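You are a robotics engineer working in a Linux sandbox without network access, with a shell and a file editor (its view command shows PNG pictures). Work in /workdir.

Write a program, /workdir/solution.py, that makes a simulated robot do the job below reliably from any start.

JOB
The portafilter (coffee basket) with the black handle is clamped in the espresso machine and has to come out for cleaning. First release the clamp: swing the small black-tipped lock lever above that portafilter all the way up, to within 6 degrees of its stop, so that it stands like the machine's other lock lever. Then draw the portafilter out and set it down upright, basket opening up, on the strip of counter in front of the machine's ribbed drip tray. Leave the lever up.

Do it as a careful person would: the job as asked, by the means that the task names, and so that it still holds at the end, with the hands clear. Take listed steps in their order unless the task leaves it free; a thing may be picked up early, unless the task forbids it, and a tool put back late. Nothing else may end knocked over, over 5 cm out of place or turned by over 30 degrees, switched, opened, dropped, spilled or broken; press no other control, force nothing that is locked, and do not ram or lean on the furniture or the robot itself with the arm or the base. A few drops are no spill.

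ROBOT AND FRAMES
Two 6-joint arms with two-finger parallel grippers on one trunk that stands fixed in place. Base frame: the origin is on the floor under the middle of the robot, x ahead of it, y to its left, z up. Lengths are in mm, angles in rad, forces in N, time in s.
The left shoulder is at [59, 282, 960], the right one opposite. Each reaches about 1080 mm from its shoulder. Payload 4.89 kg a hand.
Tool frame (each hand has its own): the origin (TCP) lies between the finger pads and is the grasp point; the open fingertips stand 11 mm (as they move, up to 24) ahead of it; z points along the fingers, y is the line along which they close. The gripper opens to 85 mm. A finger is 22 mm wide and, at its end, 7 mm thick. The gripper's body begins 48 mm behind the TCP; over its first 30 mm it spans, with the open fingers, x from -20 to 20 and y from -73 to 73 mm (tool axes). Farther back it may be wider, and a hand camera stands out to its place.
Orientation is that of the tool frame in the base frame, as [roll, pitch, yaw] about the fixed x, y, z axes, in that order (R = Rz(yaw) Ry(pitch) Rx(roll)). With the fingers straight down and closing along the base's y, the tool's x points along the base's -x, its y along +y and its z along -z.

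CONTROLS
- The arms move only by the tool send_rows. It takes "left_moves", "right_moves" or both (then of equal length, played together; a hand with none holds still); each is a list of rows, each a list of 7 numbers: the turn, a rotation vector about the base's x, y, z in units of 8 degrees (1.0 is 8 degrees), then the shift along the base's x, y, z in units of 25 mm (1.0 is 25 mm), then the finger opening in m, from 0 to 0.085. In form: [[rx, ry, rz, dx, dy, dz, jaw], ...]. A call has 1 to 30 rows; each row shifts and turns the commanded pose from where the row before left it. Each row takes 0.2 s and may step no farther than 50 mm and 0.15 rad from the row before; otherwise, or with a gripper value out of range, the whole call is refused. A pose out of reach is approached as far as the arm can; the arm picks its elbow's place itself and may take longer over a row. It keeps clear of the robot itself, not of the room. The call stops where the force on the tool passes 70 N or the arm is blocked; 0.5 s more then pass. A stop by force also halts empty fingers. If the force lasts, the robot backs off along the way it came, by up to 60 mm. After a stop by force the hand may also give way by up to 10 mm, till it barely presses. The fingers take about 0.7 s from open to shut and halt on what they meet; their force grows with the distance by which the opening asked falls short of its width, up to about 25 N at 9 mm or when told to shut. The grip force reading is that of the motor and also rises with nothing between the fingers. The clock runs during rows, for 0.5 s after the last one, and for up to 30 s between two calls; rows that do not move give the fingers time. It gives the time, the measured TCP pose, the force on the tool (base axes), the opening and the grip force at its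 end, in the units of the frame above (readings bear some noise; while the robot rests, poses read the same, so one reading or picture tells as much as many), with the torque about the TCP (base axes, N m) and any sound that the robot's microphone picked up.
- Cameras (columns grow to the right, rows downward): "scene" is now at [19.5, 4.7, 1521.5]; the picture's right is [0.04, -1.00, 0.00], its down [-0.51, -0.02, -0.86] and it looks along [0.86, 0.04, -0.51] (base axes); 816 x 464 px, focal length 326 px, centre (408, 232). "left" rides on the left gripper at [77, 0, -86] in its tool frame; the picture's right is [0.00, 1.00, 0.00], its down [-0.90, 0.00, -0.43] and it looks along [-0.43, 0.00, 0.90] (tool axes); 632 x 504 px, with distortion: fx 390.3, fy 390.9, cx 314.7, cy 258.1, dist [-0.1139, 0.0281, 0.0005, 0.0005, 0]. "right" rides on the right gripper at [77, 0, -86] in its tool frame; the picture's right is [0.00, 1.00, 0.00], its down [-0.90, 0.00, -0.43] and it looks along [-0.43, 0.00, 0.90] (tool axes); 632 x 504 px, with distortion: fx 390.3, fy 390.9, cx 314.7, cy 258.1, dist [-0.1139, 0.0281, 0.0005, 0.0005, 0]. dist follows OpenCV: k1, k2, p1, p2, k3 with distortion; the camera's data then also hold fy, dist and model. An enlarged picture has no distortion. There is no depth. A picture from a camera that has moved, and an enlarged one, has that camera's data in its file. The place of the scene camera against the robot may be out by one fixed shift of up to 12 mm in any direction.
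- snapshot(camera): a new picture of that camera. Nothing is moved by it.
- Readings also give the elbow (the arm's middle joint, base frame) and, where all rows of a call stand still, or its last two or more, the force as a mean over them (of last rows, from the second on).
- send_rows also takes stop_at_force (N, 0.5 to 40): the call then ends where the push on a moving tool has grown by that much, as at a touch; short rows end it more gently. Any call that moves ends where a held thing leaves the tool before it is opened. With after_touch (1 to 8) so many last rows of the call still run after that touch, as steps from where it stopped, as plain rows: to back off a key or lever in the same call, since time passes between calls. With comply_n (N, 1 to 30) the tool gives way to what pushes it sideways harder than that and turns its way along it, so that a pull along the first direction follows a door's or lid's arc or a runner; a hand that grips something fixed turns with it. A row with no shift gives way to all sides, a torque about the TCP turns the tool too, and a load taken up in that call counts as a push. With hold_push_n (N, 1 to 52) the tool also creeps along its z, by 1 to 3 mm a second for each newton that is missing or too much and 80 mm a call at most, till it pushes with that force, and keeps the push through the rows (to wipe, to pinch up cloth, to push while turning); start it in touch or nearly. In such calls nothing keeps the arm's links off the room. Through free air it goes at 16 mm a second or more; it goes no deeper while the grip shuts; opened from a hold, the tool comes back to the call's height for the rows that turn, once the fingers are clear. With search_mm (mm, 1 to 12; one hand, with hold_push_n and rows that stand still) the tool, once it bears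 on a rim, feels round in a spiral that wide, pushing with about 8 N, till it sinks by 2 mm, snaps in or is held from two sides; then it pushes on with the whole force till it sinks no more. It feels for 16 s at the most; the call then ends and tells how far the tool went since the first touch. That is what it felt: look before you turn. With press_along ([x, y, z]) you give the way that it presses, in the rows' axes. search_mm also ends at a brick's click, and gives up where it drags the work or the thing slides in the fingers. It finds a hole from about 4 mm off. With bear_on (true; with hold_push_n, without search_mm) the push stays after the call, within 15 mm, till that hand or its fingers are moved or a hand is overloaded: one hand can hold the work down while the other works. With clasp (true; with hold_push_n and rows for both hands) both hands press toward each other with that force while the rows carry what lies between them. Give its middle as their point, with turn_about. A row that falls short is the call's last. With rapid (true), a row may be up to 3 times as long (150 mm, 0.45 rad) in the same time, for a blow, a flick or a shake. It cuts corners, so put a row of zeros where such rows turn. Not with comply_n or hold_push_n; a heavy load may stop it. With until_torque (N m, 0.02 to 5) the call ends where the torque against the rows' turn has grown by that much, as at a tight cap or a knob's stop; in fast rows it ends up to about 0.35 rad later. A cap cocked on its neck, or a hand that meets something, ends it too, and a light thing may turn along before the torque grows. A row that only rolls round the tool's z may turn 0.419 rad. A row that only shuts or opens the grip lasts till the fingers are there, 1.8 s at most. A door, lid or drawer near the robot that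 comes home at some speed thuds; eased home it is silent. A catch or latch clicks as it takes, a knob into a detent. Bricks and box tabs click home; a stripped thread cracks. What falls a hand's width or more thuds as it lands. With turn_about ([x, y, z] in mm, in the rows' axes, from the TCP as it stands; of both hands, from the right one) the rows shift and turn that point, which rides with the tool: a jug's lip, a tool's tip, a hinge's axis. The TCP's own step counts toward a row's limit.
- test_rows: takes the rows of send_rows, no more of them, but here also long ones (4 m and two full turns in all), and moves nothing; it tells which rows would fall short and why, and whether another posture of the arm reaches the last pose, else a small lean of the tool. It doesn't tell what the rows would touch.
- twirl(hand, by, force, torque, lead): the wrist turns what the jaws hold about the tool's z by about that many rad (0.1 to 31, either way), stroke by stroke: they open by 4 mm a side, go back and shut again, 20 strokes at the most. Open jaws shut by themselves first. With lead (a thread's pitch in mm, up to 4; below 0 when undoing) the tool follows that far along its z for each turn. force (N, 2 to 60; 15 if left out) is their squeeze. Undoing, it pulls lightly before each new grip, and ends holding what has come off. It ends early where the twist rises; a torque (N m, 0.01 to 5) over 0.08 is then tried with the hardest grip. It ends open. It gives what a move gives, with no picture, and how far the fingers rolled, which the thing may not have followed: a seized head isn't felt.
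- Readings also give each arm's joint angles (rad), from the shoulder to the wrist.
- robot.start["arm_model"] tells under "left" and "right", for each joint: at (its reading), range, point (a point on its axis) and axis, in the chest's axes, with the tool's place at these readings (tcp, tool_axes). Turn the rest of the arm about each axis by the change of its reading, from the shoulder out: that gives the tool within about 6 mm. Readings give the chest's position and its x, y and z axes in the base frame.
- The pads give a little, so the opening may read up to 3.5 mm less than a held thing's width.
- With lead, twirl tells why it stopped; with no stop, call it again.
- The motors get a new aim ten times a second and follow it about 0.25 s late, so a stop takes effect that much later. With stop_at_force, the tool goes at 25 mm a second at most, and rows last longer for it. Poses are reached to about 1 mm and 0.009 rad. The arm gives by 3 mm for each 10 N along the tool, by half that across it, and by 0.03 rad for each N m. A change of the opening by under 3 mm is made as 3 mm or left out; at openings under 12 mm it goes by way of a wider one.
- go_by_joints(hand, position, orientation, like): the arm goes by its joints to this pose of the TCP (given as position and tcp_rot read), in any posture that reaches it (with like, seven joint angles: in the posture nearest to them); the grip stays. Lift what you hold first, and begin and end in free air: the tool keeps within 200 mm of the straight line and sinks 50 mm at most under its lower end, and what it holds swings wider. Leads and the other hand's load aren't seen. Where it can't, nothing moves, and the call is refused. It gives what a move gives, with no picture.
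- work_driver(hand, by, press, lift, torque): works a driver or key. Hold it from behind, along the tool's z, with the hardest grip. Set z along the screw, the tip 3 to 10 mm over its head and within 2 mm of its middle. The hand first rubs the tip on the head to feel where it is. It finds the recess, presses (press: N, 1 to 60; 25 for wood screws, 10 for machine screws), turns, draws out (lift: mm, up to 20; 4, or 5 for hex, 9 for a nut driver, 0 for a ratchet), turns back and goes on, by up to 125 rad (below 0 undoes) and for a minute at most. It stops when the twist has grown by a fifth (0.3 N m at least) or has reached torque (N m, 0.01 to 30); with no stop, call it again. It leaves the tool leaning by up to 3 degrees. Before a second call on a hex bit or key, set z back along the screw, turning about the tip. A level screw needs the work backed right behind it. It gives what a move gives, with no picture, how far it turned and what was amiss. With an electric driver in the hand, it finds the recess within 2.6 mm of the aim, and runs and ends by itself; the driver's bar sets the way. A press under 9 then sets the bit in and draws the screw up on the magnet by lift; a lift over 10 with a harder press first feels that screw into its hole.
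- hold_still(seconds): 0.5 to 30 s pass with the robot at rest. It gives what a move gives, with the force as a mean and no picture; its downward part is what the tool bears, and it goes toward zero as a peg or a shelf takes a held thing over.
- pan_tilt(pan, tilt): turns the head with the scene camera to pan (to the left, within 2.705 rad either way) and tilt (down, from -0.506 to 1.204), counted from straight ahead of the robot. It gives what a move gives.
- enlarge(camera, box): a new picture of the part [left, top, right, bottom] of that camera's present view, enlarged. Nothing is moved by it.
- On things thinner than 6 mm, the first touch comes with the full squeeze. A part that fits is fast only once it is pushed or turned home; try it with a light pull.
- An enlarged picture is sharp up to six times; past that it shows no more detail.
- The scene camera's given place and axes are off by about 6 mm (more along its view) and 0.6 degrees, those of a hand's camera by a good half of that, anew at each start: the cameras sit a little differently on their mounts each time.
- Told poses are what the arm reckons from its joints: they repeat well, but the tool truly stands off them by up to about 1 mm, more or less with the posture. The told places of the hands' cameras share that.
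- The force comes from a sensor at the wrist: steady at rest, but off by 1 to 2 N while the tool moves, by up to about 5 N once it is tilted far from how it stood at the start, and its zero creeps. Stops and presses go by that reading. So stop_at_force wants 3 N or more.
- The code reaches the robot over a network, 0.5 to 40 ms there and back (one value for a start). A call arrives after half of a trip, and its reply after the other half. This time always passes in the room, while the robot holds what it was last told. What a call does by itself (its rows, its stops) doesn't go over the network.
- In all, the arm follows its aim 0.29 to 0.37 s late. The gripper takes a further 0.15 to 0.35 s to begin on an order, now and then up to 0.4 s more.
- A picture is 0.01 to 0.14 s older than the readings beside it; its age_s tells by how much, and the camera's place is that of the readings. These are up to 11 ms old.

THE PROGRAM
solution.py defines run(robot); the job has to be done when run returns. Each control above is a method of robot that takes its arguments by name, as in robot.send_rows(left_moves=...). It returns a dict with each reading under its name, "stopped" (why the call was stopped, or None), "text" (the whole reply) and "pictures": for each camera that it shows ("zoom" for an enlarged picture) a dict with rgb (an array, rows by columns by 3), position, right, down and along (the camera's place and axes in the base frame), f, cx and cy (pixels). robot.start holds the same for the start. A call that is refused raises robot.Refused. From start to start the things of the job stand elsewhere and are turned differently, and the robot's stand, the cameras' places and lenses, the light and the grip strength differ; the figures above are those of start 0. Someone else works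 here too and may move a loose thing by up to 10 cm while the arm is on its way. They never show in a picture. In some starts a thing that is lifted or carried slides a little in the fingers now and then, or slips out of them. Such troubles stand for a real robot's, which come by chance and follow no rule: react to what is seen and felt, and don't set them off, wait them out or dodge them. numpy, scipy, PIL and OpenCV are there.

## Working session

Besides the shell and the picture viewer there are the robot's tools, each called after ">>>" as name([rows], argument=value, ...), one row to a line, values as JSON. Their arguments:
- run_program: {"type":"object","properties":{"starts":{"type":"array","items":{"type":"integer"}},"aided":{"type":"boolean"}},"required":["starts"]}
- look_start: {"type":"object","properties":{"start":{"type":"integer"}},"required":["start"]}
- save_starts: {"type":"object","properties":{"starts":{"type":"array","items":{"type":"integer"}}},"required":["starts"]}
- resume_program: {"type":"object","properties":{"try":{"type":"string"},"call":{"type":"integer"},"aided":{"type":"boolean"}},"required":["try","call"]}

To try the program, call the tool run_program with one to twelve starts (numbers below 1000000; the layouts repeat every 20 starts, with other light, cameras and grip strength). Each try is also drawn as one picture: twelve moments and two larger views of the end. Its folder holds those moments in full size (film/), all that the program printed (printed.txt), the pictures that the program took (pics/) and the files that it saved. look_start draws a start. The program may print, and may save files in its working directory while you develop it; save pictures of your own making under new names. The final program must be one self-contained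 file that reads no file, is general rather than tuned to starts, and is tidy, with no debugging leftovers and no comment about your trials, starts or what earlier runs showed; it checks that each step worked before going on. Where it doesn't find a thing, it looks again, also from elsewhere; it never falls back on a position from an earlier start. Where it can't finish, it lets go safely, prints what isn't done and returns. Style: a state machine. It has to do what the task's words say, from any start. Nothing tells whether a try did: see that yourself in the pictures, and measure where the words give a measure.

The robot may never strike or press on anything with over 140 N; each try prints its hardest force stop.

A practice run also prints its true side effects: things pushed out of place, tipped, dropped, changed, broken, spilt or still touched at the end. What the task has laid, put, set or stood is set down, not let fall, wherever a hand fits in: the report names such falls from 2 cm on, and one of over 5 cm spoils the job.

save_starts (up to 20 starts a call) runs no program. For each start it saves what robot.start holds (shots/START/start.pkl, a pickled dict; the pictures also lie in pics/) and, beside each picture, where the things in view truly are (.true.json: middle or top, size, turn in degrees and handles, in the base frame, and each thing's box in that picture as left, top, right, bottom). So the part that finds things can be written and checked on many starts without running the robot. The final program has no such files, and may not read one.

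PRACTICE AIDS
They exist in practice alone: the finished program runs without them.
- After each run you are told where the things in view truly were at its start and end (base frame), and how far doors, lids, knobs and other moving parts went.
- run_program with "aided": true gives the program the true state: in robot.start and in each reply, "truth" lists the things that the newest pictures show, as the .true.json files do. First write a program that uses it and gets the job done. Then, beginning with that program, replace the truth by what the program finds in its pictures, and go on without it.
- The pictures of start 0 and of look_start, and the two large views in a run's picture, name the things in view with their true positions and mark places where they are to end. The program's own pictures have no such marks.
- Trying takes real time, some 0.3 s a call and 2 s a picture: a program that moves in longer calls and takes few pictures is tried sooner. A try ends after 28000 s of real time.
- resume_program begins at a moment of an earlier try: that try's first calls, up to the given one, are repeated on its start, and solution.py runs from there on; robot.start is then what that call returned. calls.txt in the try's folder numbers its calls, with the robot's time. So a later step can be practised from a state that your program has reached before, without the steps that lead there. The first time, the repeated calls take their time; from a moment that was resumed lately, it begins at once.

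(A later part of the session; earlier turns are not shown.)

```bash
cd /workdir && wc -l main.py devtail.py && cat main.py
```

```text
  839 main.py
   45 devtail.py
  884 total
"""Unclamp the black-handled portafilter, draw it out and stand it in front of the drip tray.

Lengths are in mm and angles in degrees, except where they go to or come from the robot.

Machine frame: the origin lies midway between the two lock levers' pivots, x points into the
machine, y to the left and z up.
Portafilter frame: the origin lies in the basket's middle at the height of the handle's axis,
and x points from the handle to the basket.
"""
import copy
from enum import Enum, auto

import cv2
import numpy as np
from scipy.spatial.transform import Rotation

# The espresso machine and the counter it stands on (machine frame).
PANEL_X, PANEL_HALF, PANEL_LOW, PANEL_HIGH = 5.0, 345.0, 35.7, 135.2
KEY_X, KEY_Z, KEYS_HALF_WIDTH, KEY_HALF_HEIGHT = -5.0, 76.0, 47.3, 11.4
GROUP_Y = 125.0
LEVER_DOWN, LEVER_UP = -31.2, 23.8
KNOB_PROFILE = [(-58.8, 7.1), (-87.9, 11.5), (-99.5, 7.6)]
SEAT_X, SEAT_Z, OFF_SHELF_X = 67.0, -124.8, -32.0
TRAY_Z, TRAY_FRONT, TRAY_BACK, TRAY_HALF = -266.0, -93.0, 187.0, 352.0
COUNTER_Z, COUNTER_FRONT = -335.0, -223.0
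OBSTACLES = np.array([  # boxes by their low and high corners
    [(COUNTER_FRONT, -1500, -1500), (500, 1500, COUNTER_Z)],
    [(TRAY_FRONT, -TRAY_HALF, COUNTER_Z), (TRAY_BACK, TRAY_HALF, TRAY_Z)],
    [(170, -380, COUNTER_Z), (500, 380, 0)],  # back wall
    [(-18, -400, -40), (500, 400, 210)],  # head
    [(18, -172, -152), (190, 172, 0)],  # groups and shelves
    [(-59, -294, -170), (0, -266, 150)],  # steam wand
    [(-97, -138, 0), (0, -112, 50)],  # right lever, raised
    [(-97, 112, 0), (0, 138, 50)]])  # left lever, raised

# The portafilter (its own frame), and how it is held and laid along the strip.
HANDLE_PROFILE = [(-153.0, 9.6), (-140.0, 13.1), (-110.0, 12.7), (-70.0, 11.1), (-52.5, 6.3)]
HANDLE_MIDDLE, HANDLE_HEIGHT, RIM_Z = -105.0, 20.0, 14.0
GRIP_X, GRIP_PITCH, GRIP_WIDTHS = -73.0, 25.0, (17.0, 33.0)
CARRY_HEIGHT = 22.0
SPOT_X, SPOT_HEADING, SPOTS_ACROSS = -146.0, 66.0, (150, 190, 230)

# The robot.
JAW_OPEN, JAW_AROUND_HANDLE, JAW_SHUT = 85.0, 50.0, 0.0
FINGER_REACH, FINGER_HALF_WIDTH = 24.0, 11.0
WRIST_BEHIND_TCP, LINK_RADIUS = 242.0, 45.0
HAND_BALLS = np.array([(0, 45, -55, 20), (0, -45, -55, 20), (0, 0, -100, 38), (76, 0, -100, 24)])
CAMERA_UP_POSTURE = [0.0, -0.4, 0.0, 1.9, -0.2, -1.57, 0.0]
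HAND_MOUNT_SPREAD = [3.0, 3.0, 7.0, 0.35, 0.35, 0.35]

LEVER_TOLERANCE = 3.0
LEVER_FORCES = (12, 25, 40)
MIN_SUPPORT = 0.45
MAX_VISITS = 12


# ---------------------------------------------------------------------------- geometry

def turned(x=0.0, y=0.0, z=0.0):
    """The rotation matrix of a rotation vector given in degrees."""
    return Rotation.from_rotvec([x, y, z], degrees=True).as_matrix()


class Pose:
    """A rigid placement; a @ b is the placement b, given in a's frame, in a's parent frame."""

    def __init__(self, place, axes=None):
        self.place = np.array(place, float)
        self.axes = np.eye(3) if axes is None else axes

    @classmethod
    def upright(cls, x, y, z, heading=0.0):
        return cls([x, y, z], turned(z=heading))

    @property
    def heading(self):
        return np.degrees(np.arctan2(self.axes[1, 0], self.axes[0, 0]))

    def __matmul__(self, other):
        return Pose(self.apply(other.place), self.axes @ other.axes)

    def apply(self, points):
        return np.asarray(points) @ self.axes.T + self.place

    def inverse(self):
        return Pose(-self.place @ self.axes, self.axes.T)

    def shifted(self, by):
        return Pose(self.place + by, self.axes)

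    def way_to(self, other):
        """The shift and the rotation vector (rad) that lead to the other pose."""
        return other.place - self.place, Rotation.from_matrix(other.axes @ self.axes.T).as_rotvec()


def tool_pose(place, heading=0.0, pitch=0.0, roll=0.0):
    """A tool pose with the hand camera on top and the fingers pitched down along a heading."""
    level = np.array([[0.0, 0.0, 1.0], [0.0, -1.0, 0.0], [1.0, 0.0, 0.0]])
    return Pose(place, turned(z=heading) @ turned(y=pitch) @ turned(x=roll) @ level)


def grip_pose(pitch=GRIP_PITCH, twist=0.0):
    """The tool on the handle (portafilter frame): near the basket, fingertips just off the ground."""
    sin, cos = np.sin(np.radians(pitch)), np.cos(np.radians(pitch))
    above_axis = FINGER_REACH * sin + FINGER_HALF_WIDTH * cos + 3 - HANDLE_HEIGHT
    return tool_pose([GRIP_X, 0, 0], twist, pitch) @ Pose([0, 0, -above_axis / sin])


def drawn_back(tool):
    """The tool pose behind and above a grip, with the fingers clear of the handle."""
    return (tool @ Pose([0, 0, -30])).shifted([0, 0, 35])


def lever_pose(side, angle):
    return Pose([0, side * GROUP_Y, 0], turned(y=angle))


def seat_pose(side):
    return Pose([SEAT_X, side * GROUP_Y, SEAT_Z])


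def lathe(profile):
    """Surface points of a body that is round about x, from its (x, radius) profile."""
    around = np.linspace(0, 2 * np.pi, 24, endpoint=False)
    return np.array([(x, r * np.cos(a), r * np.sin(a)) for x, r in profile for a in around])


def panel_outline():
    """Corners and edges of the dark panel and its two rows of light keys."""
    loops = [[(PANEL_X, -PANEL_HALF, PANEL_LOW), (PANEL_X, PANEL_HALF, PANEL_LOW),
              (PANEL_X, PANEL_HALF, PANEL_HIGH), (PANEL_X, -PANEL_HALF, PANEL_HIGH)]]
    for y in (-GROUP_Y, GROUP_Y):
        loops.append([(KEY_X, y + a * KEYS_HALF_WIDTH, KEY_Z + b * KEY_HALF_HEIGHT)
                      for a, b in ((1, 1), (1, -1), (-1, -1), (-1, 1))])
    corners, edges = [], []
    for loop in np.array(loops):
        for start, end in zip(loop, np.roll(loop, -1, axis=0)):
            pieces = int(np.linalg.norm(end - start) // 35) + 1
            edges += [(len(corners) + i, len(corners) + i + 1) for i in range(pieces)]
            corners += list(np.linspace(start, end, pieces + 1))
    return np.array(corners), np.array(edges)


PANEL, PANEL_EDGES = panel_outline()
KNOB = lathe(KNOB_PROFILE)
HANDLE = lathe(HANDLE_PROFILE)


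# ---------------------------------------------------------------------------- vision

class Picture:
    """A camera picture as log brightness, with the camera's geometry."""

    def __init__(self, shot):
        self.camera = Pose(shot["position"],
                           np.column_stack([shot["right"], shot["down"], shot["along"]]))
        self.focal = np.array([shot["f"], shot.get("fy", shot["f"])])
        self.centre = np.array([shot["cx"], shot["cy"]]) - 0.5
        self.distortion = shot.get("dist", np.zeros(5))
        grey = np.mean(shot["rgb"], axis=2, dtype=np.float32)
        self.shade = np.log(cv2.GaussianBlur(grey, (0, 0), 0.8) + 40)

    def remounted(self, mount):
        """The picture with its camera shifted by mount[:3] and turned by mount[3:]."""
        picture = copy.copy(self)
        picture.camera = self.camera @ Pose(mount[:3], turned(*mount[3:]))
        return picture

    def project(self, points):
        """The pixels of base-frame points."""
        local = self.camera.inverse().apply(points)
        depth = np.maximum(local[..., 2], 1)
        x, y = local[..., 0] / depth, local[..., 1] / depth
        k1, k2, p1, p2, k3 = self.distortion
        r2 = np.minimum(x * x + y * y, 4)
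        radial = 1 + r2 * (k1 + r2 * (k2 + r2 * k3))
        bent = [x * radial + 2 * p1 * x * y + p2 * (r2 + 2 * x * x),
                y * radial + 2 * p2 * x * y + p1 * (r2 + 2 * y * y)]
        return np.stack(bent, axis=-1) * self.focal + self.centre

    def sample(self, pixels):
        """The shade at a grid of pixels; NaN outside the picture."""
        pixels = np.clip(pixels, -10, 10000).astype(np.float32)
        return cv2.remap(self.shade, pixels, None, cv2.INTER_LINEAR, borderValue=np.nan)

    def flatten(self, frame, x, y, z):
        """The shade over a grid of points of a frame, with the mean shade where unseen."""
        points = frame.apply(np.stack(np.broadcast_arrays(x, y, z), axis=-1))
        return np.nan_to_num(self.sample(self.project(points)), nan=self.shade.mean())

    def outline(self, pose, shape):
        """How the panel, a knob or the handle would lie in this picture."""
        return self, self.project(pose.apply(shape)), PANEL_EDGES if shape is PANEL else None


class EdgeMatch:
    """Points along an outline, each paired with the nearest step from dark to light.

    Without edges, the outline is the convex hull of the pixels.
    """

    def __init__(self, picture, pixels, edges, reach):
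        if edges is None:
            hull = cv2.convexHull(pixels.astype(np.float32), returnPoints=False).ravel()
            edges = np.column_stack([hull, np.roll(hull, -1)])
        runs = pixels[edges[:, 1]] - pixels[edges[:, 0]]
        lengths = np.maximum(np.linalg.norm(runs, axis=1), 1e-6)
        spans = np.clip(lengths, 0.5, 200)
        ends = np.cumsum(spans)
        stations = np.arange(0.1, ends[-1], 4)
        edge = np.searchsorted(ends, stations)
        self.ends = edges[edge]
        self.share = ((ends[edge] - stations) / spans[edge])[:, None]
        self.normals = runs[edge, ::-1] * [1, -1] / lengths[edge, None]

        points = self.points(pixels)
        across = np.arange(-reach - 5, reach + 3)[:, None] * self.normals[:, None]
        profiles = picture.sample(points[:, None] + across)
        self.seen = np.isfinite(profiles).all(axis=1)
        windows = np.lib.stride_tricks.sliding_window_view(np.nan_to_num(profiles), 8, axis=1)
        steps = windows[..., 6:].mean(axis=-1) - windows[..., :5].max(axis=-1)
        best = (steps * (1 - 0.5 * np.linspace(-1, 1, 2 * reach + 1) ** 2)).argmax(axis=1)
        each = np.arange(len(best))
        slopes = np.maximum(np.diff(windows[each, best, 3:], axis=1), 1e-4) ** 2
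        offsets = best - reach + slopes @ [-1.5, -0.5, 0.5, 1.5] / slopes.sum(axis=1)
        self.found = self.seen & (steps[each, best] > 0.12)
        self.targets = points + offsets[:, None] * self.normals

    def points(self, pixels):
        return pixels[self.ends[:, 0]] * self.share + pixels[self.ends[:, 1]] * (1 - self.share)

    def errors(self, pixels):
        return ((self.points(pixels) - self.targets) * self.normals).sum(axis=1)[self.found]

    def support(self, pixels):
        """The share of the outline in view that lies on an edge of the picture."""
        return np.sum(np.abs(self.errors(pixels)) < 2) / max(self.seen.sum(), 15)


def fit_outlines(outlines, guess, spread, reaches=(24, 16, 12, 8, 5, 4, 3)):
    """Adjust values about a guess till outlines(values) lie on their pictures' edges.

    Returns the values and each outline's support.
    """
    def values(change):
        return np.asarray(guess, float) + change * spread

    def errors(change):
        pairs = zip(matches, outlines(values(change)))
        return np.concatenate([match.errors(pixels) for match, (_, pixels, _) in pairs])

    identity = np.eye(len(guess))
    change = np.zeros(len(guess))
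    for reach in reaches:
        matches = [EdgeMatch(*outline, reach) for outline in outlines(values(change))]
        error = errors(change)
        slopes = np.column_stack([(errors(change + d) - error) / 1e-3 for d in 1e-3 * identity])
        step = np.zeros(len(guess))
        for scale in np.geomspace(reach, reach / 4, 15):
            weighted = slopes.T * 0.25 / (1 + ((error + slopes @ step) / scale) ** 2)
            step = -np.linalg.solve(weighted @ slopes + identity, weighted @ error + change)
        change = change + step
    pairs = zip(matches, outlines(values(change)))
    return values(change), np.array([match.support(pixels) for match, (_, pixels, _) in pairs])


def best_of(results):
    """Of (thing, score) pairs, the one with the highest score."""
    return max(results, key=lambda result: result[1], default=(None, 0))


def search_panel(picture, around, depths, headings, reach_y, reach_z, half_width):
    """Slide the panel's pattern over upright planes near a pose: (machine pose, likeness)."""
    cell = 4
    y, z = np.meshgrid(np.arange(-half_width, half_width + 1, cell), np.arange(-28, 145, cell))
    pattern = np.ones(y.shape, np.float32)
    pattern[(abs(y) < PANEL_HALF) & (z > PANEL_LOW) & (z < PANEL_HIGH)] = 0
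    pattern[(abs(abs(y) - GROUP_Y) < KEYS_HALF_WIDTH) & (abs(z - KEY_Z) < 13)] = 0.6
    pattern[(abs(y) < 52) & (abs(z - KEY_Z) < 18)] = -0.4  # the display
    pattern[(abs(y) < 42) & (abs(z - KEY_Z) < 11)] = 0.4  # its digits
    pattern = cv2.GaussianBlur(pattern, (0, 0), 1)

    y, z = np.meshgrid(np.arange(y.min() - reach_y, y.max() + reach_y + 1, cell),
                       np.arange(z.min() - reach_z, z.max() + reach_z + 1, cell))
    found = []
    for heading in headings:
        for depth in depths:
            plane = around @ Pose.upright(depth, 0, 0, heading)
            flat = cv2.GaussianBlur(picture.flatten(plane, PANEL_X, y, z), (0, 0), 1)
            scores = cv2.matchTemplate(flat - flat.mean(), pattern, cv2.TM_CCOEFF_NORMED)
            _, likeness, _, (column, row) = cv2.minMaxLoc(scores)
            offset = Pose([0, column * cell - reach_y, row * cell - reach_z])
            found.append((plane @ offset, likeness))
    return best_of(found)


def fit_panel(picture, machine):
    """The machine's pose as this one picture has it, and the support for it."""
    values, support = fit_outlines(
        lambda v: [picture.outline(machine @ Pose(v[:3], turned(*v[3:])), PANEL)],
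        np.zeros(6), [30, 20, 20, 0.4, 0.2, 3])
    return machine @ Pose.upright(*values[:3], values[5]), support[0]


def fit_lever(picture, machine, side):
    """A lock lever's angle above the level, and the support for it."""
    def outlines(v):
        return [picture.outline(machine @ lever_pose(side, v[0]).shifted(v[1:]), KNOB)]

    fits = [fit_outlines(outlines, [angle, 0, 0, 0], [6, 0.3, 1, 0.1], (12, 8, 5, 3))
            for angle in np.linspace(LEVER_DOWN, LEVER_UP, 12)]
    return best_of((values[0], support[0]) for values, support in fits)


def fit_handle(picture, machine, portafilter, spread):
    """Refine the portafilter's pose (machine frame) by its handle: (pose, support)."""
    middle = Pose([HANDLE_MIDDLE, 0, 0])

    def moved(v):
        return portafilter @ middle @ Pose.upright(*v) @ middle.inverse()

    values, support = fit_outlines(lambda v: [picture.outline(machine @ moved(v), HANDLE)],
                                   np.zeros(4), spread)
    return moved(values), support[0]


def dark_bars(picture, machine, x, y, z):
    """Portafilter poses whose handle would be one of the darkest even bars over a 3 mm grid."""
    flat = picture.flatten(machine, x, y, z)
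    dx, dy = np.mgrid[-54:55:3, -54:55:3]
    headings, contrasts = np.arange(-90, 90, 10), []
    for heading in np.radians(headings):
        along = dx * np.cos(heading) + dy * np.sin(heading)
        across = dy * np.cos(heading) - dx * np.sin(heading)
        strips = [(abs(along) < 42) & (abs(across - offset) < 7) for offset in (0, -27, 27)]
< truncated lines 340-553 >
...lf.machine @ pose for pose in poses]
        return self.rig.follow(self.hand, poses, self.jaw, **options)

    def travel(self, *poses, **options):
        """Move through free air, where nothing should be met."""
        stopped = self.move(*poses, **options)
        if stopped:
            raise CannotFinish(f"the arm was stopped on its way ({stopped})")

    def has_room(self, *poses):
        return self.rig.clearance(self.hand, self.machine, poses) > 3

    def set_jaw(self, jaw):
        self.jaw = jaw
        self.rig.set_jaw(self.hand, jaw)

    def holds_handle(self):
        return self.jaw == JAW_SHUT and GRIP_WIDTHS[0] < self.rig.width(self.hand) < GRIP_WIDTHS[1]

    def take_handle(self, before, target):
        """Close in on the handle and grip it; backs off and returns False where that fails."""
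        opening = self.jaw
        self.travel(before)
        if not self.move(target, step=5, stop_at_force=7):
            self.set_jaw(JAW_SHUT)
            if self.holds_handle():
                return True
            self.set_jaw(opening)
        self.travel(before, step=10)
        return False

    def look_from(self, pose):
        """A hand camera picture from a pose, taken once the arm has come to rest there."""
        self.travel(pose, pose)
        return self.rig.look(self.hand).remounted(self.mount)

    def scene_views(self):
        """Look with the head this way and that; yields what each look finds of the machine.

        That is the whole picture, the enlarged machine and the machine's pose in both.
        """
        bearing = np.arctan2(self.machine.place[1], self.machine.place[0]) if self.machine else 0
        for pan, tilt in ((0, 0.55), (0.2, 0.45), (-0.2, 0.65), (0.6, 0.55), (-0.6, 0.55)):
            self.rig.call("pan_tilt", pan=float(bearing + pan), tilt=tilt)
            overview = self.rig.look("scene")
            ahead = Pose.upright(0, 0, overview.camera.place[2] - 220, np.degrees(bearing + pan))
            machine, likeness = search_panel(overview, ahead, range(450, 1001, 20),
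                                             range(-32, 33, 8), 400, 200, 368)
            if likeness < 0.7:
                continue
            bounds = [(x, y, z) for y in (-TRAY_HALF, TRAY_HALF)
                      for x, z in ((0, PANEL_HIGH), (COUNTER_FRONT, COUNTER_Z))]
            picture = self.rig.look_closer(overview, machine.apply(bounds))
            machine, support = fit_panel(picture, machine)
            if support > MIN_SUPPORT:
                yield overview, picture, machine

    def carry_way(self, start):
        """Portafilter poses from a start to above its spot, low over the tray and the counter."""
        over_counter = self.spots[0].shifted([0, 0, CARRY_HEIGHT])
        x, y, z = start.place
        if z < TRAY_Z:
            return [Pose([min(x, SPOT_X + 8), y, over_counter.place[2]], start.axes), over_counter]
        over_tray = TRAY_Z + HANDLE_HEIGHT + CARRY_HEIGHT
        return [Pose([x, y, over_tray], start.axes),
                Pose.upright(SPOT_X, self.side * 45, over_tray, -self.side * 40),
                Pose.upright(SPOT_X, self.side * 15, over_counter.place[2], -self.side * 48),
                over_counter]

    # States.

    def clear_view(self):
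        """Draw both hands back and apart, out of the scene camera's way."""
        for hand, place in (("left", [290, 420, 1370]), ("right", [290, -420, 1370])):
            if self.rig.follow(hand, [Pose(place, self.rig.pose(hand).axes)], JAW_OPEN):
                raise CannotFinish(f"the {hand} arm met something while drawing back")
        return State.FIND_MACHINE

    def find_machine(self):
        """Find the machine, the group that holds the black handle, and room on the strip."""
        for _, picture, machine in self.scene_views():
            side, support = best_of(
                (side, fit_handle(picture, machine, seat_pose(side), [3, 5, 5, 2])[1])
                for side in (1, -1))
            self.spots = [
                Pose.upright(SPOT_X, -side * across, COUNTER_Z + HANDLE_HEIGHT, -side * SPOT_HEADING)
                for across in SPOTS_ACROSS
                if is_bare(picture, machine, -side * (across - 220), -side * (across + 50))]
            if support > MIN_SUPPORT and self.spots:
                self.machine, self.side = machine, side
                self.hand = "left" if side > 0 else "right"
                return State.TURN_WRIST
        raise CannotFinish("the machine with the black handle and a free strip wasn't found")

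    def turn_wrist(self):
        """Point the fingers at the machine, well away from it, with the camera on top."""
        for out, z, inward in ((170, -50, 15), (200, -70, 25), (140, -30, 10)):
            if self.rig.go_camera_up(self.hand, self.machine @ self.at(-245, out, z, inward, 5)):
                return State.SURVEY
        raise CannotFinish("the arm found no way to face the machine")

    def survey(self):
        """Measure the machine's pose and the hand camera's mount together, from three views."""
        def outlines(v):
            pose = machine @ Pose.upright(*v[:4])
            parts = ((pose, PANEL), (pose @ seat_pose(self.side), HANDLE),
                     (pose @ lever_pose(self.side, v[4]), KNOB))
            return [view.remounted(v[5:]).outline(*part) for part in parts for view in views]

        for out, z in ((125, 0), (150, -12), (105, 12)):
            views = [self.look_from(self.at(-215, out, z + 30, inward=25))]
            machine, likeness = search_panel(views[0], self.machine, range(-40, 41, 8),
                                             range(-4, 5, 2), 48, 48, 188)
            if likeness < 0.6:
                continue
            views += [self.look_from(self.at(-200, out, z - 60, inward=5, roll=roll))
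                      for roll in (55, -55)]
            values, support = fit_outlines(outlines, [0, 0, 0, 0, LEVER_DOWN, *self.mount],
                                           [20, 20, 20, 3, 3, *HAND_MOUNT_SPREAD],
                                           (24, 24, 20, 16, 12, 8, 5, 4, 3, 3))
            panel, handle, knob = support.reshape(3, -1)
            if min(*panel, *handle) > MIN_SUPPORT:
                self.machine, self.mount = machine @ Pose.upright(*values[:4]), values[5:]
                return State.RAISE_LEVER if knob.mean() > MIN_SUPPORT else State.CHECK_LEVER
        raise CannotFinish("the hand camera couldn't measure the machine")

    def raise_lever(self):
        """Push the knob up from below with shut fingers, along its arc, to its stop."""
        attempt = self.visits[State.RAISE_LEVER] - 1
        if attempt >= len(LEVER_FORCES):
            raise CannotFinish("the lock lever doesn't go all the way up")
        arc = [tool_pose(lever_pose(self.side, angle).apply([-84, 0, 0]) - [0, 0, 24])
               for angle in np.linspace(LEVER_DOWN, LEVER_UP + 3, 8)]
        self.jaw = JAW_SHUT
        self.travel(arc[0].shifted([-70, 0, -12]))
        if not self.move(arc[0].shifted([0, 0, -12]), step=5, stop_at_force=10):
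            self.move(*arc, step=4.5, stop_at_force=LEVER_FORCES[attempt])
        tool = self.tool()
        self.travel(tool.shifted([-8, 0, -10]), tool.shifted([-80, 0, -10]), step=15)
        return State.CHECK_LEVER

    def check_lever(self):
        """Measure the lever's angle from above, where its knob stands out against the light band."""
        self.jaw = JAW_OPEN
        for out, z, inward in ((150, 25, 10), (190, 35, 25), (110, 15, 10)):
            picture = self.look_from(self.at(-190, out, z, inward))
            angle, support = fit_lever(picture, self.machine, self.side)
            if support > MIN_SUPPORT:
                self.lever_up = angle > LEVER_UP - LEVER_TOLERANCE
                if not self.lever_up:
                    return State.RAISE_LEVER
                return State.INSPECT if self.portafilter else State.GRASP
        raise CannotFinish("the lock lever wasn't found")

    def grasp(self):
        """Take the handle from behind, where the hand camera shows it on its shelf."""
        seat = seat_pose(self.side)
        self.jaw = JAW_AROUND_HANDLE
        for out, inward in ((160, 12), (200, 28), (110, 0)):
            picture = self.look_from(self.at(-165, out, -110, inward, GRIP_PITCH))
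            portafilter, support = best_of(
                fit_handle(picture, self.machine, seat.shifted([-drawn, 0, 0]), [3, 1, 0.05, 1])
                for drawn in (0, 12, 24, 36))
            if support > MIN_SUPPORT:
                self.grip = grip_pose()
                target = portafilter @ self.grip
                taken = self.take_handle(target.shifted([-115, 0, 0]), target)
                return State.DRAW_OUT if taken else State.GRASP
        if self.portafilter:
            raise CannotFinish("the portafilter is neither on its shelf, the tray nor the strip")
        self.portafilter = seat.shifted([OFF_SHELF_X - SEAT_X, 0, 0])
        return State.INSPECT

    def draw_out(self):
        """Slide the portafilter straight off its shelf; let go if it is still held fast."""
        start = self.tool()
        outside = start.shifted([OFF_SHELF_X + self.grip.place[0] - start.place[0], 0, 1])
        for force in (15, 25):
            stopped = self.move(outside, step=5, stop_at_force=force)
            moved = start.place[0] - self.tool().place[0] > 20
            if moved:
                self.portafilter = outside @ self.grip.inverse()
            if not self.holds_handle() or not moved:
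                return State.LET_GO
            if not stopped:
                return State.CARRY
        raise CannotFinish("the portafilter jams on its shelf")

    def carry(self):
        """Carry the portafilter to its spot, turning it to lie along the strip."""
        for self.portafilter in self.carry_way(self.tool() @ self.grip.inverse()):
            stopped = self.move(self.portafilter @ self.grip, step=20, swing=0.1)
            if not self.holds_handle():
                return State.LET_GO
            if stopped:
                raise CannotFinish(f"the arm was stopped while carrying ({stopped})")
        return State.SET_DOWN

    def set_down(self):
        """Lower the portafilter till the counter bears it and it sits level in the fingers."""
        self.portafilter = self.spots[0]
        rest = self.portafilter @ self.grip
        for force in (5, 7, 7):
            self.move(rest.shifted([0, 0, -4]), step=2, stop_at_force=force)
            height = self.tool().place[2] - rest.place[2]
            if height < 3 or not self.holds_handle():
                break
        self.placed = self.holds_handle()
        return State.LET_GO

    def let_go(self):
        """Open the fingers and draw them off the handle; under the lever, straight back."""
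        self.set_jaw(JAW_AROUND_HANDLE)
        tool = self.tool()
        if tool.place[2] > SEAT_Z - 50:
            self.travel(Pose([-165, *tool.place[1:]], tool.axes), step=12)
        else:
            self.travel(drawn_back(tool), step=8)
        return State.INSPECT if self.portafilter else State.CHECK_LEVER

    def inspect(self):
        """With the arm out of the way, see how the portafilter stands and that the lever is up."""
        self.jaw = JAW_OPEN
        self.travel(self.at(-225, 120, -140, 25, 40), self.at(-215, 330, -90, 10, 45))
        for overview, picture, machine in self.scene_views():
            for reach in (200, 450):
                _, y, _ = self.portafilter.apply([HANDLE_MIDDLE, 0, 0])
                bounds = [(x, y + aside, z) for aside in (-reach, reach)
                          for x, z in ((SEAT_X, TRAY_Z), (COUNTER_FRONT - 80, COUNTER_Z))]
                closer = self.rig.look_closer(overview, machine.apply(bounds))
                found = search_portafilter(closer, machine, self.portafilter, reach)
                if found:
                    break
            else:
                continue
            self.portafilter = found
            if not opens_upward(closer, machine @ found):
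                raise CannotFinish("the portafilter has fallen over")
            if not self.placed or np.linalg.norm(found.place - self.spots[0].place) > 30:
                return State.PICK_UP
            angle, support = fit_lever(picture, machine, self.side)
            lowered = support > MIN_SUPPORT and angle < LEVER_UP - 1.5 * LEVER_TOLERANCE
            return State.CHECK_LEVER if lowered else State.DONE
        self.placed = False
        return State.GRASP

    def pick_up(self):
        """Take the portafilter up again from where it lies on the tray or the counter."""
        self.placed = False
        self.travel(self.at(-225, 120, -140, 25, 40))
        views = [self.portafilter @ tool_pose([HANDLE_MIDDLE, 0, 0], twist, 45) @ Pose([28, 0, -71])
                 for twist in self.side * np.array([0, 15, -15, 35, -35, 60, -60])]
        pictures = (self.look_from(view) for view in views if self.has_room(view))
        found = next(filter(None, (search_portafilter(picture, self.machine, self.portafilter, 120)
                                   for picture in pictures)), None)
        if not found:
            return State.INSPECT
        self.portafilter = found
        for pitch, twist in ((25, 0), (40, 0), (40, 15), (40, -15), (55, 0), (55, 15), (55, -15),
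                             (55, 35), (55, -35), (75, 0), (75, 35), (75, -35)):
            self.grip, target = grip_pose(pitch), found @ grip_pose(pitch, twist)
            way = [*self.carry_way(target @ self.grip.inverse()), self.spots[0]]
            if self.has_room(drawn_back(target), target, *(pose @ self.grip for pose in way)):
                self.jaw = JAW_AROUND_HANDLE + abs(twist)
                taken = self.take_handle(drawn_back(target), target)
                return State.CARRY if taken else State.INSPECT
        raise CannotFinish("the portafilter lies where the hand can't take it")

    def give_up(self, reason):
        """Put down what is held, free the hand and say what isn't done."""
        try:
            if self.holds_handle():
                tool = self.tool()
                lowest = Pose([*tool.place[:2], COUNTER_Z + HANDLE_HEIGHT], tool.axes)
                self.move(lowest, step=3, stop_at_force=5)
                self.let_go()
        except (CannotFinish, self.rig.robot.Refused) as trouble:
            print(f"The hand isn't clear: {trouble}")
        undone = [] if self.lever_up else ["raising the lock lever"]
        undone += ["checking the end state" if self.placed else "standing the portafilter on the strip"]
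        print(f"Not done: {' and '.join(undone)}, because {reason}.")


def run(robot):
    job = Job(robot)
    state = State.CLEAR_VIEW
    try:
        while state is not State.DONE:
            state = job.step(state)
    except (CannotFinish, robot.Refused) as reason:
        job.give_up(reason)
```

```bash
cd /workdir && cat devtail.py && ls runs | tail -20 && ls
```

```text
# ---- development logging
import pickle as _pk, time as _time
np.set_printoptions(precision=2,suppress=True,linewidth=200)
def _L(*a):
    with open('log.txt','a') as f: print(*a,file=f)
Pose.__repr__=lambda s:f'Pose({s.place},{s.heading:.1f})'
def _wrap(name):
    f=globals()[name]
    def g(*a,**k):
        t=_time.process_time(); r=f(*a,**k); _L('     ',name,r,f'{_time.process_time()-t:.1f}s'); return r
    globals()[name]=g
for _n in ('search_panel','fit_panel','fit_lever','search_portafilter','opens_upward'):
    if _n in globals(): _wrap(_n)
_bo=best_of
def best_of(r):
    import sys
    r=list(r); n=sys._getframe(1).f_code.co_name
    if n not in('search_panel','fit_lever'): _L('        best',n,[(a,round(float(b),2)) for a,b in sorted(r,key=lambda x:-x[1])[:7:3]])
    return _bo(r)
_fo=fit_outlines
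def fit_outlines(o,g,*a):
    r=_fo(o,g,*a)
    if len(g)>9: _L('      survey',r)
    return r
_call=Rig.call; _shots=[]; _cur=[None,None]; _cnt=[0]
def _c(s,control,**a):
    r=_call(s,control,**a); _cnt[0]+=1; j=_cur[1]
    h='left' if 'left_moves' in a or a.get('hand')=='left' else 'right'
    if r.get('pictures'):
        _shots.append(dict(state=_cur[0],pic=list(r['pictures'].values())[0],cam=list(r['pictures'])[0],truth=r.get('truth'),mount=j.mount,machine=j.machine and (j.machine.place,j.machine.axes),tool=(s.pose('right').place,s.pose('right').axes)))
        _pk.dump(_shots,open('data.pkl','wb'))
    else:
        odd={k:v for k,v in r.items() if not k.startswith(('left_','right_','left joints','right joints','chest','head','clock','text','truth','pictures','stopped'))}
        _L('  ',_cnt[0],control,r.get('clock'),j.tool().place if j.machine else r[h+'_position'],'F',r[h+'_contact_force'],'M',r[h+'_moment'],'w',r[h+'_width'],'g',r[h+'_finger_force'],(r['stopped'] or '')[:110],odd or '', 'LEANT' if 'leant' in r['text'] else '')
    return r
Rig.call=_c
_step=Job.step
def _s(s,state):
    _cur[:]=state.name,s; _L(state.name); r=_step(s,state)
    if state.name in('FIND_MACHINE','SURVEY'): _L('   MACHINE',s.machine,s.mount,len(s.spots))
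    if r.name=='DONE': _L('DONE')
    return r
Job.step=_s
008_start3
008_start5
008_start6
008_start7
008_start8
008_start9
009_start26
009_start30
009_start31
009_start35
009_start40
009_start47
010_start50
010_start51
011_start51
012_start70
012_start71
013_start70
014_start70
015_start70
__pycache__
aided_v1.py
ba.npy
ba.py
clear.py
collect_v1.py
devlib.py
devtail.py
kin.py
main.py
main_v1.py
meas.py
mont.py
pics
runs
shots
solution.py
start0
t1.py
t2.py
t3.py
t4.py
t5.py
t6.py
t7.py
v
vis.py
```

```bash
cd /workdir && sed -n 330,560p main.py
```

```text
    dx, dy = np.mgrid[-54:55:3, -54:55:3]
    headings, contrasts = np.arange(-90, 90, 10), []
    for heading in np.radians(headings):
        along = dx * np.cos(heading) + dy * np.sin(heading)
        across = dy * np.cos(heading) - dx * np.sin(heading)
        strips = [(abs(along) < 42) & (abs(across - offset) < 7) for offset in (0, -27, 27)]
        strips = [strip / strip.sum() for strip in strips]
        bar, left, right = [cv2.filter2D(flat, -1, strip) for strip in strips]
        unevenness = np.sqrt(abs(cv2.filter2D(flat ** 2, -1, strips[0]) - bar ** 2))
        contrasts.append(np.minimum(left, right) - bar - 0.5 * unevenness)
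    contrast, heading = np.max(contrasts, axis=0), headings[np.argmax(contrasts, axis=0)]
    peaks = (contrast == cv2.dilate(contrast, np.ones((15, 15)))) & (contrast > 0.1)
    peaks = sorted(zip(*np.nonzero(peaks)), key=lambda peak: -contrast[peak])[:4]
    return [Pose.upright(x[peak], y[peak], z, heading[peak] + flip) @ Pose([-HANDLE_MIDDLE, 0, 0])
            for peak in peaks for flip in (0, 180)]


def search_portafilter(picture, machine, near, reach):
    """The portafilter's pose on the counter or the tray, within reach of a pose, or None."""
    middle = near.apply([HANDLE_MIDDLE, 0, 0])
    x, y = np.mgrid[-reach:reach:3, -reach:reach:3] + middle[:2, None, None]
    found = []
    for level, front, back in ((COUNTER_Z, COUNTER_FRONT, TRAY_FRONT),
                               (TRAY_Z, TRAY_FRONT, TRAY_BACK)):
        for guess in dark_bars(picture, machine, x, y, level + HANDLE_HEIGHT):
            if front - 20 < guess.place[0] < back + 20:
                fits = [fit_handle(picture, machine, guess @ Pose([shift, 0, 0]), [8, 8, 0.5, 8])
                        for shift in (-12, 0, 12)]
                found += [fit for fit in fits if front < fit[0].place[0] < back]
    pose, support = best_of(found)
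    return pose if support > 0.55 else None


def opens_upward(picture, portafilter):
    """Whether the basket shows its mirroring inner wall rather than its even bottom."""
    x, y = np.mgrid[-24:25, -24:25]
    return picture.flatten(portafilter, x, y, RIM_Z)[np.hypot(x, y) < 24].std() > 0.17


def is_bare(picture, machine, y_from, y_to):
    """Whether nothing stands on this stretch of the strip in front of the tray."""
    x, y = np.mgrid[COUNTER_FRONT + 25:TRAY_FRONT - 25:2, min(y_from, y_to):max(y_from, y_to):2]
    flat = cv2.GaussianBlur(picture.flatten(machine, x, y, COUNTER_Z), (0, 0), 1)
    return np.sum(cv2.morphologyEx(flat, cv2.MORPH_GRADIENT, np.ones((5, 5))) > 0.3) < 40


# ---------------------------------------------------------------------------- motion

class ArmModel:
    """An arm's kinematics in the chest's frame, to tell where its links would be."""

    def __init__(self, model):
        self.joints = list(zip(model["at"], np.array(model["point"]), np.array(model["axis"])))
        self.limits = np.array(model["range"])
        self.tool = Pose(model["tcp"], np.array(model["tool_axes"]).T)

    def forward(self, angles):
        """The tool's pose, and a point on each joint's axis with that axis."""
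        link, points, axes = Pose([0, 0, 0]), [], []
        for angle, (reading, point, axis) in zip(angles, self.joints):
            points.append(link.apply(point))
            axes.append(link.axes @ axis)
            link = link @ Pose(point, turned(*axis * np.degrees(angle - reading))) @ Pose(-point)
        return link @ self.tool, np.array(points), np.array(axes)

    def solve(self, pose, angles):
        """Joint angles near the given ones that reach the pose, or None."""
        for _ in range(40):
            tool, points, axes = self.forward(angles)
            shift, turn = tool.way_to(pose)
            error = np.r_[shift / 300, turn]
            if abs(error).max() < 2e-3:
                return angles
            slopes = np.c_[np.cross(axes, tool.place - points) / 300, axes]
            step = slopes @ np.linalg.solve(slopes.T @ slopes + 1e-4 * np.eye(6), error)
            angles = np.clip(angles + step * min(1, 0.4 / abs(step).max()), *self.limits.T)
        return None

    def balls(self, angles):
        """Middles and radii of balls that cover the forearm, the wrist and the hand."""
        tool, points, _ = self.forward(angles)
        bends = [*points[3:6], tool.apply([0, 0, -WRIST_BEHIND_TCP]), tool.apply([0, 0, -130])]
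        links = np.concatenate([np.linspace(a, b, 10) for a, b in zip(bends, bends[1:])])
        return (np.r_[links, tool.apply(HAND_BALLS[:, :3])],
                np.r_[np.full(len(links), LINK_RADIUS + 10), HAND_BALLS[:, 3]])


class Rig:
    """The robot with its latest readings; moves are given as base-frame tool poses."""

    def __init__(self, robot):
        self.robot = robot
        self.readings = dict(robot.start)

    def call(self, control, **arguments):
        reply = getattr(self.robot, control)(**arguments)
        self.readings.update(reply)
        return reply

    def pose(self, hand):
        axes = Rotation.from_euler("xyz", self.readings[f"{hand}_tcp_rot"]).as_matrix()
        return Pose(self.readings[f"{hand}_position"], axes)

    def width(self, hand):
        return self.readings[f"{hand}_width"]

    def look(self, camera):
        return Picture(self.call("snapshot", camera=camera)["pictures"][camera])

    def look_closer(self, overview, points):
        """An enlarged scene picture of the part of the overview that holds these points."""
        pixels = np.clip(overview.project(points), 10, np.array(overview.shade.shape[::-1]) - 10)
        box = [int(v) for v in (*pixels.min(axis=0) - 10, *pixels.max(axis=0) + 10)]
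        return Picture(self.call("enlarge", camera="scene", box=box)["pictures"]["zoom"])

    def follow(self, hand, poses, jaw, step=25.0, swing=0.12, **options):
        """Move straight from pose to pose; returns why the move stopped, or None."""
        rows, last = [], self.pose(hand)
        for pose in poses:
            shift, turn = last.way_to(pose)
            count = int(max(np.linalg.norm(shift) / step, np.linalg.norm(turn) / swing)) + 1
            row = np.r_[turn / np.radians(8) / count, shift / 25 / count, jaw / 1000]
            rows += [row.tolist()] * count
            last = pose
        for first in range(0, len(rows), 30):
            reply = self.call("send_rows", **{f"{hand}_moves": rows[first:first + 30]}, **options)
            if reply["stopped"]:
                return reply["stopped"]
        return None

    def set_jaw(self, hand, jaw):
        self.call("send_rows", **{f"{hand}_moves": [[0.0] * 6 + [jaw / 1000]]})

    def go_camera_up(self, hand, pose):
        """Go to a pose by the joints, flipping the wrist over; returns whether it got there."""
        try:
            self.call("go_by_joints", hand=hand, position=pose.place.tolist(),
                      orientation=Rotation.from_matrix(pose.axes).as_euler("xyz").tolist(),
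                      like=CAMERA_UP_POSTURE)
        except self.robot.Refused:
            return False
        return np.linalg.norm(self.pose(hand).place - pose.place) < 15

    def clearance(self, hand, machine, poses):
        """The arm's least distance from the obstacles at these machine-frame tool poses.

        It is below zero where the arm would touch one or can't reach.
        """
        arm = ArmModel(self.readings["arm_model"][hand])
        chest = machine.inverse() @ Pose(self.readings["chest position"],
                                         np.transpose(self.readings["chest axes"]))
        angles, least = np.array(self.readings[f"{hand}_joint angles"]), np.inf
        for pose in poses:
            angles = arm.solve(chest.inverse() @ pose, angles)
            if angles is None:
                return -np.inf
            middles, radii = arm.balls(angles)
            middles = chest.apply(middles)[:, None]
            gaps = middles - np.clip(middles, OBSTACLES[:, 0], OBSTACLES[:, 1])
            least = min(least, np.min(np.linalg.norm(gaps, axis=2) - radii[:, None]))
        return least


# ---------------------------------------------------------------------------- the job

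class State(Enum):
    CLEAR_VIEW = auto()
    FIND_MACHINE = auto()
    TURN_WRIST = auto()
    SURVEY = auto()
    RAISE_LEVER = auto()
    CHECK_LEVER = auto()
    GRASP = auto()
    DRAW_OUT = auto()
    CARRY = auto()
    SET_DOWN = auto()
    LET_GO = auto()
    INSPECT = auto()
    PICK_UP = auto()
    DONE = auto()


class CannotFinish(Exception):
    """The job can't go on; the message says why."""


class Job:
    """One method per state: it does the step, checks it and returns the next state."""

    def __init__(self, robot):
        self.rig = Rig(robot)
        self.visits = dict.fromkeys(State, 0)
        self.machine = None  # its pose in the base frame
        self.side = None  # the portafilter's group: 1 left, -1 right
        self.hand = None  # the hand on that side
        self.mount = np.zeros(6)  # that hand camera's shift and turn from its told pose
        self.jaw = JAW_OPEN
        self.lever_up = False
        self.spots = []  # free poses for the portafilter on the strip, best first
        self.grip = grip_pose()
        self.portafilter = None  # its last known pose, once it has left its seat
        self.placed = False  # whether it was last set down rather than lost

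    def step(self, state):
        self.visits[state] += 1
        if self.visits[state] > MAX_VISITS:
            raise CannotFinish(f"the step {state.name} keeps failing")
        return getattr(self, state.name.lower())()

    # Helpers; their poses are in the machine frame.

    def tool(self):
        return self.machine.inverse() @ self.rig.pose(self.hand)

    def at(self, x, out, z, inward=0.0, pitch=0.0, roll=0.0):
        """A tool pose, `out` from the machine's middle toward the working arm's side."""
        return tool_pose([x, self.side * out, z], -self.side * inward, pitch, roll)

    def move(self, *poses, **options):
        poses = [self.machine @ pose for pose in poses]
        return self.rig.follow(self.hand, poses, self.jaw, **options)

    def travel(self, *poses, **options):
        """Move through free air, where nothing should be met."""
        stopped = self.move(*poses, **options)
        if stopped:
            raise CannotFinish(f"the arm was stopped on its way ({stopped})")

    def has_room(self, *poses):
        return self.rig.clearance(self.hand, self.machine, poses) > 3
```

```bash
cd /workdir && cat main.py devtail.py > solution.py && python -c "import solution"
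```

```text
(no output)
```

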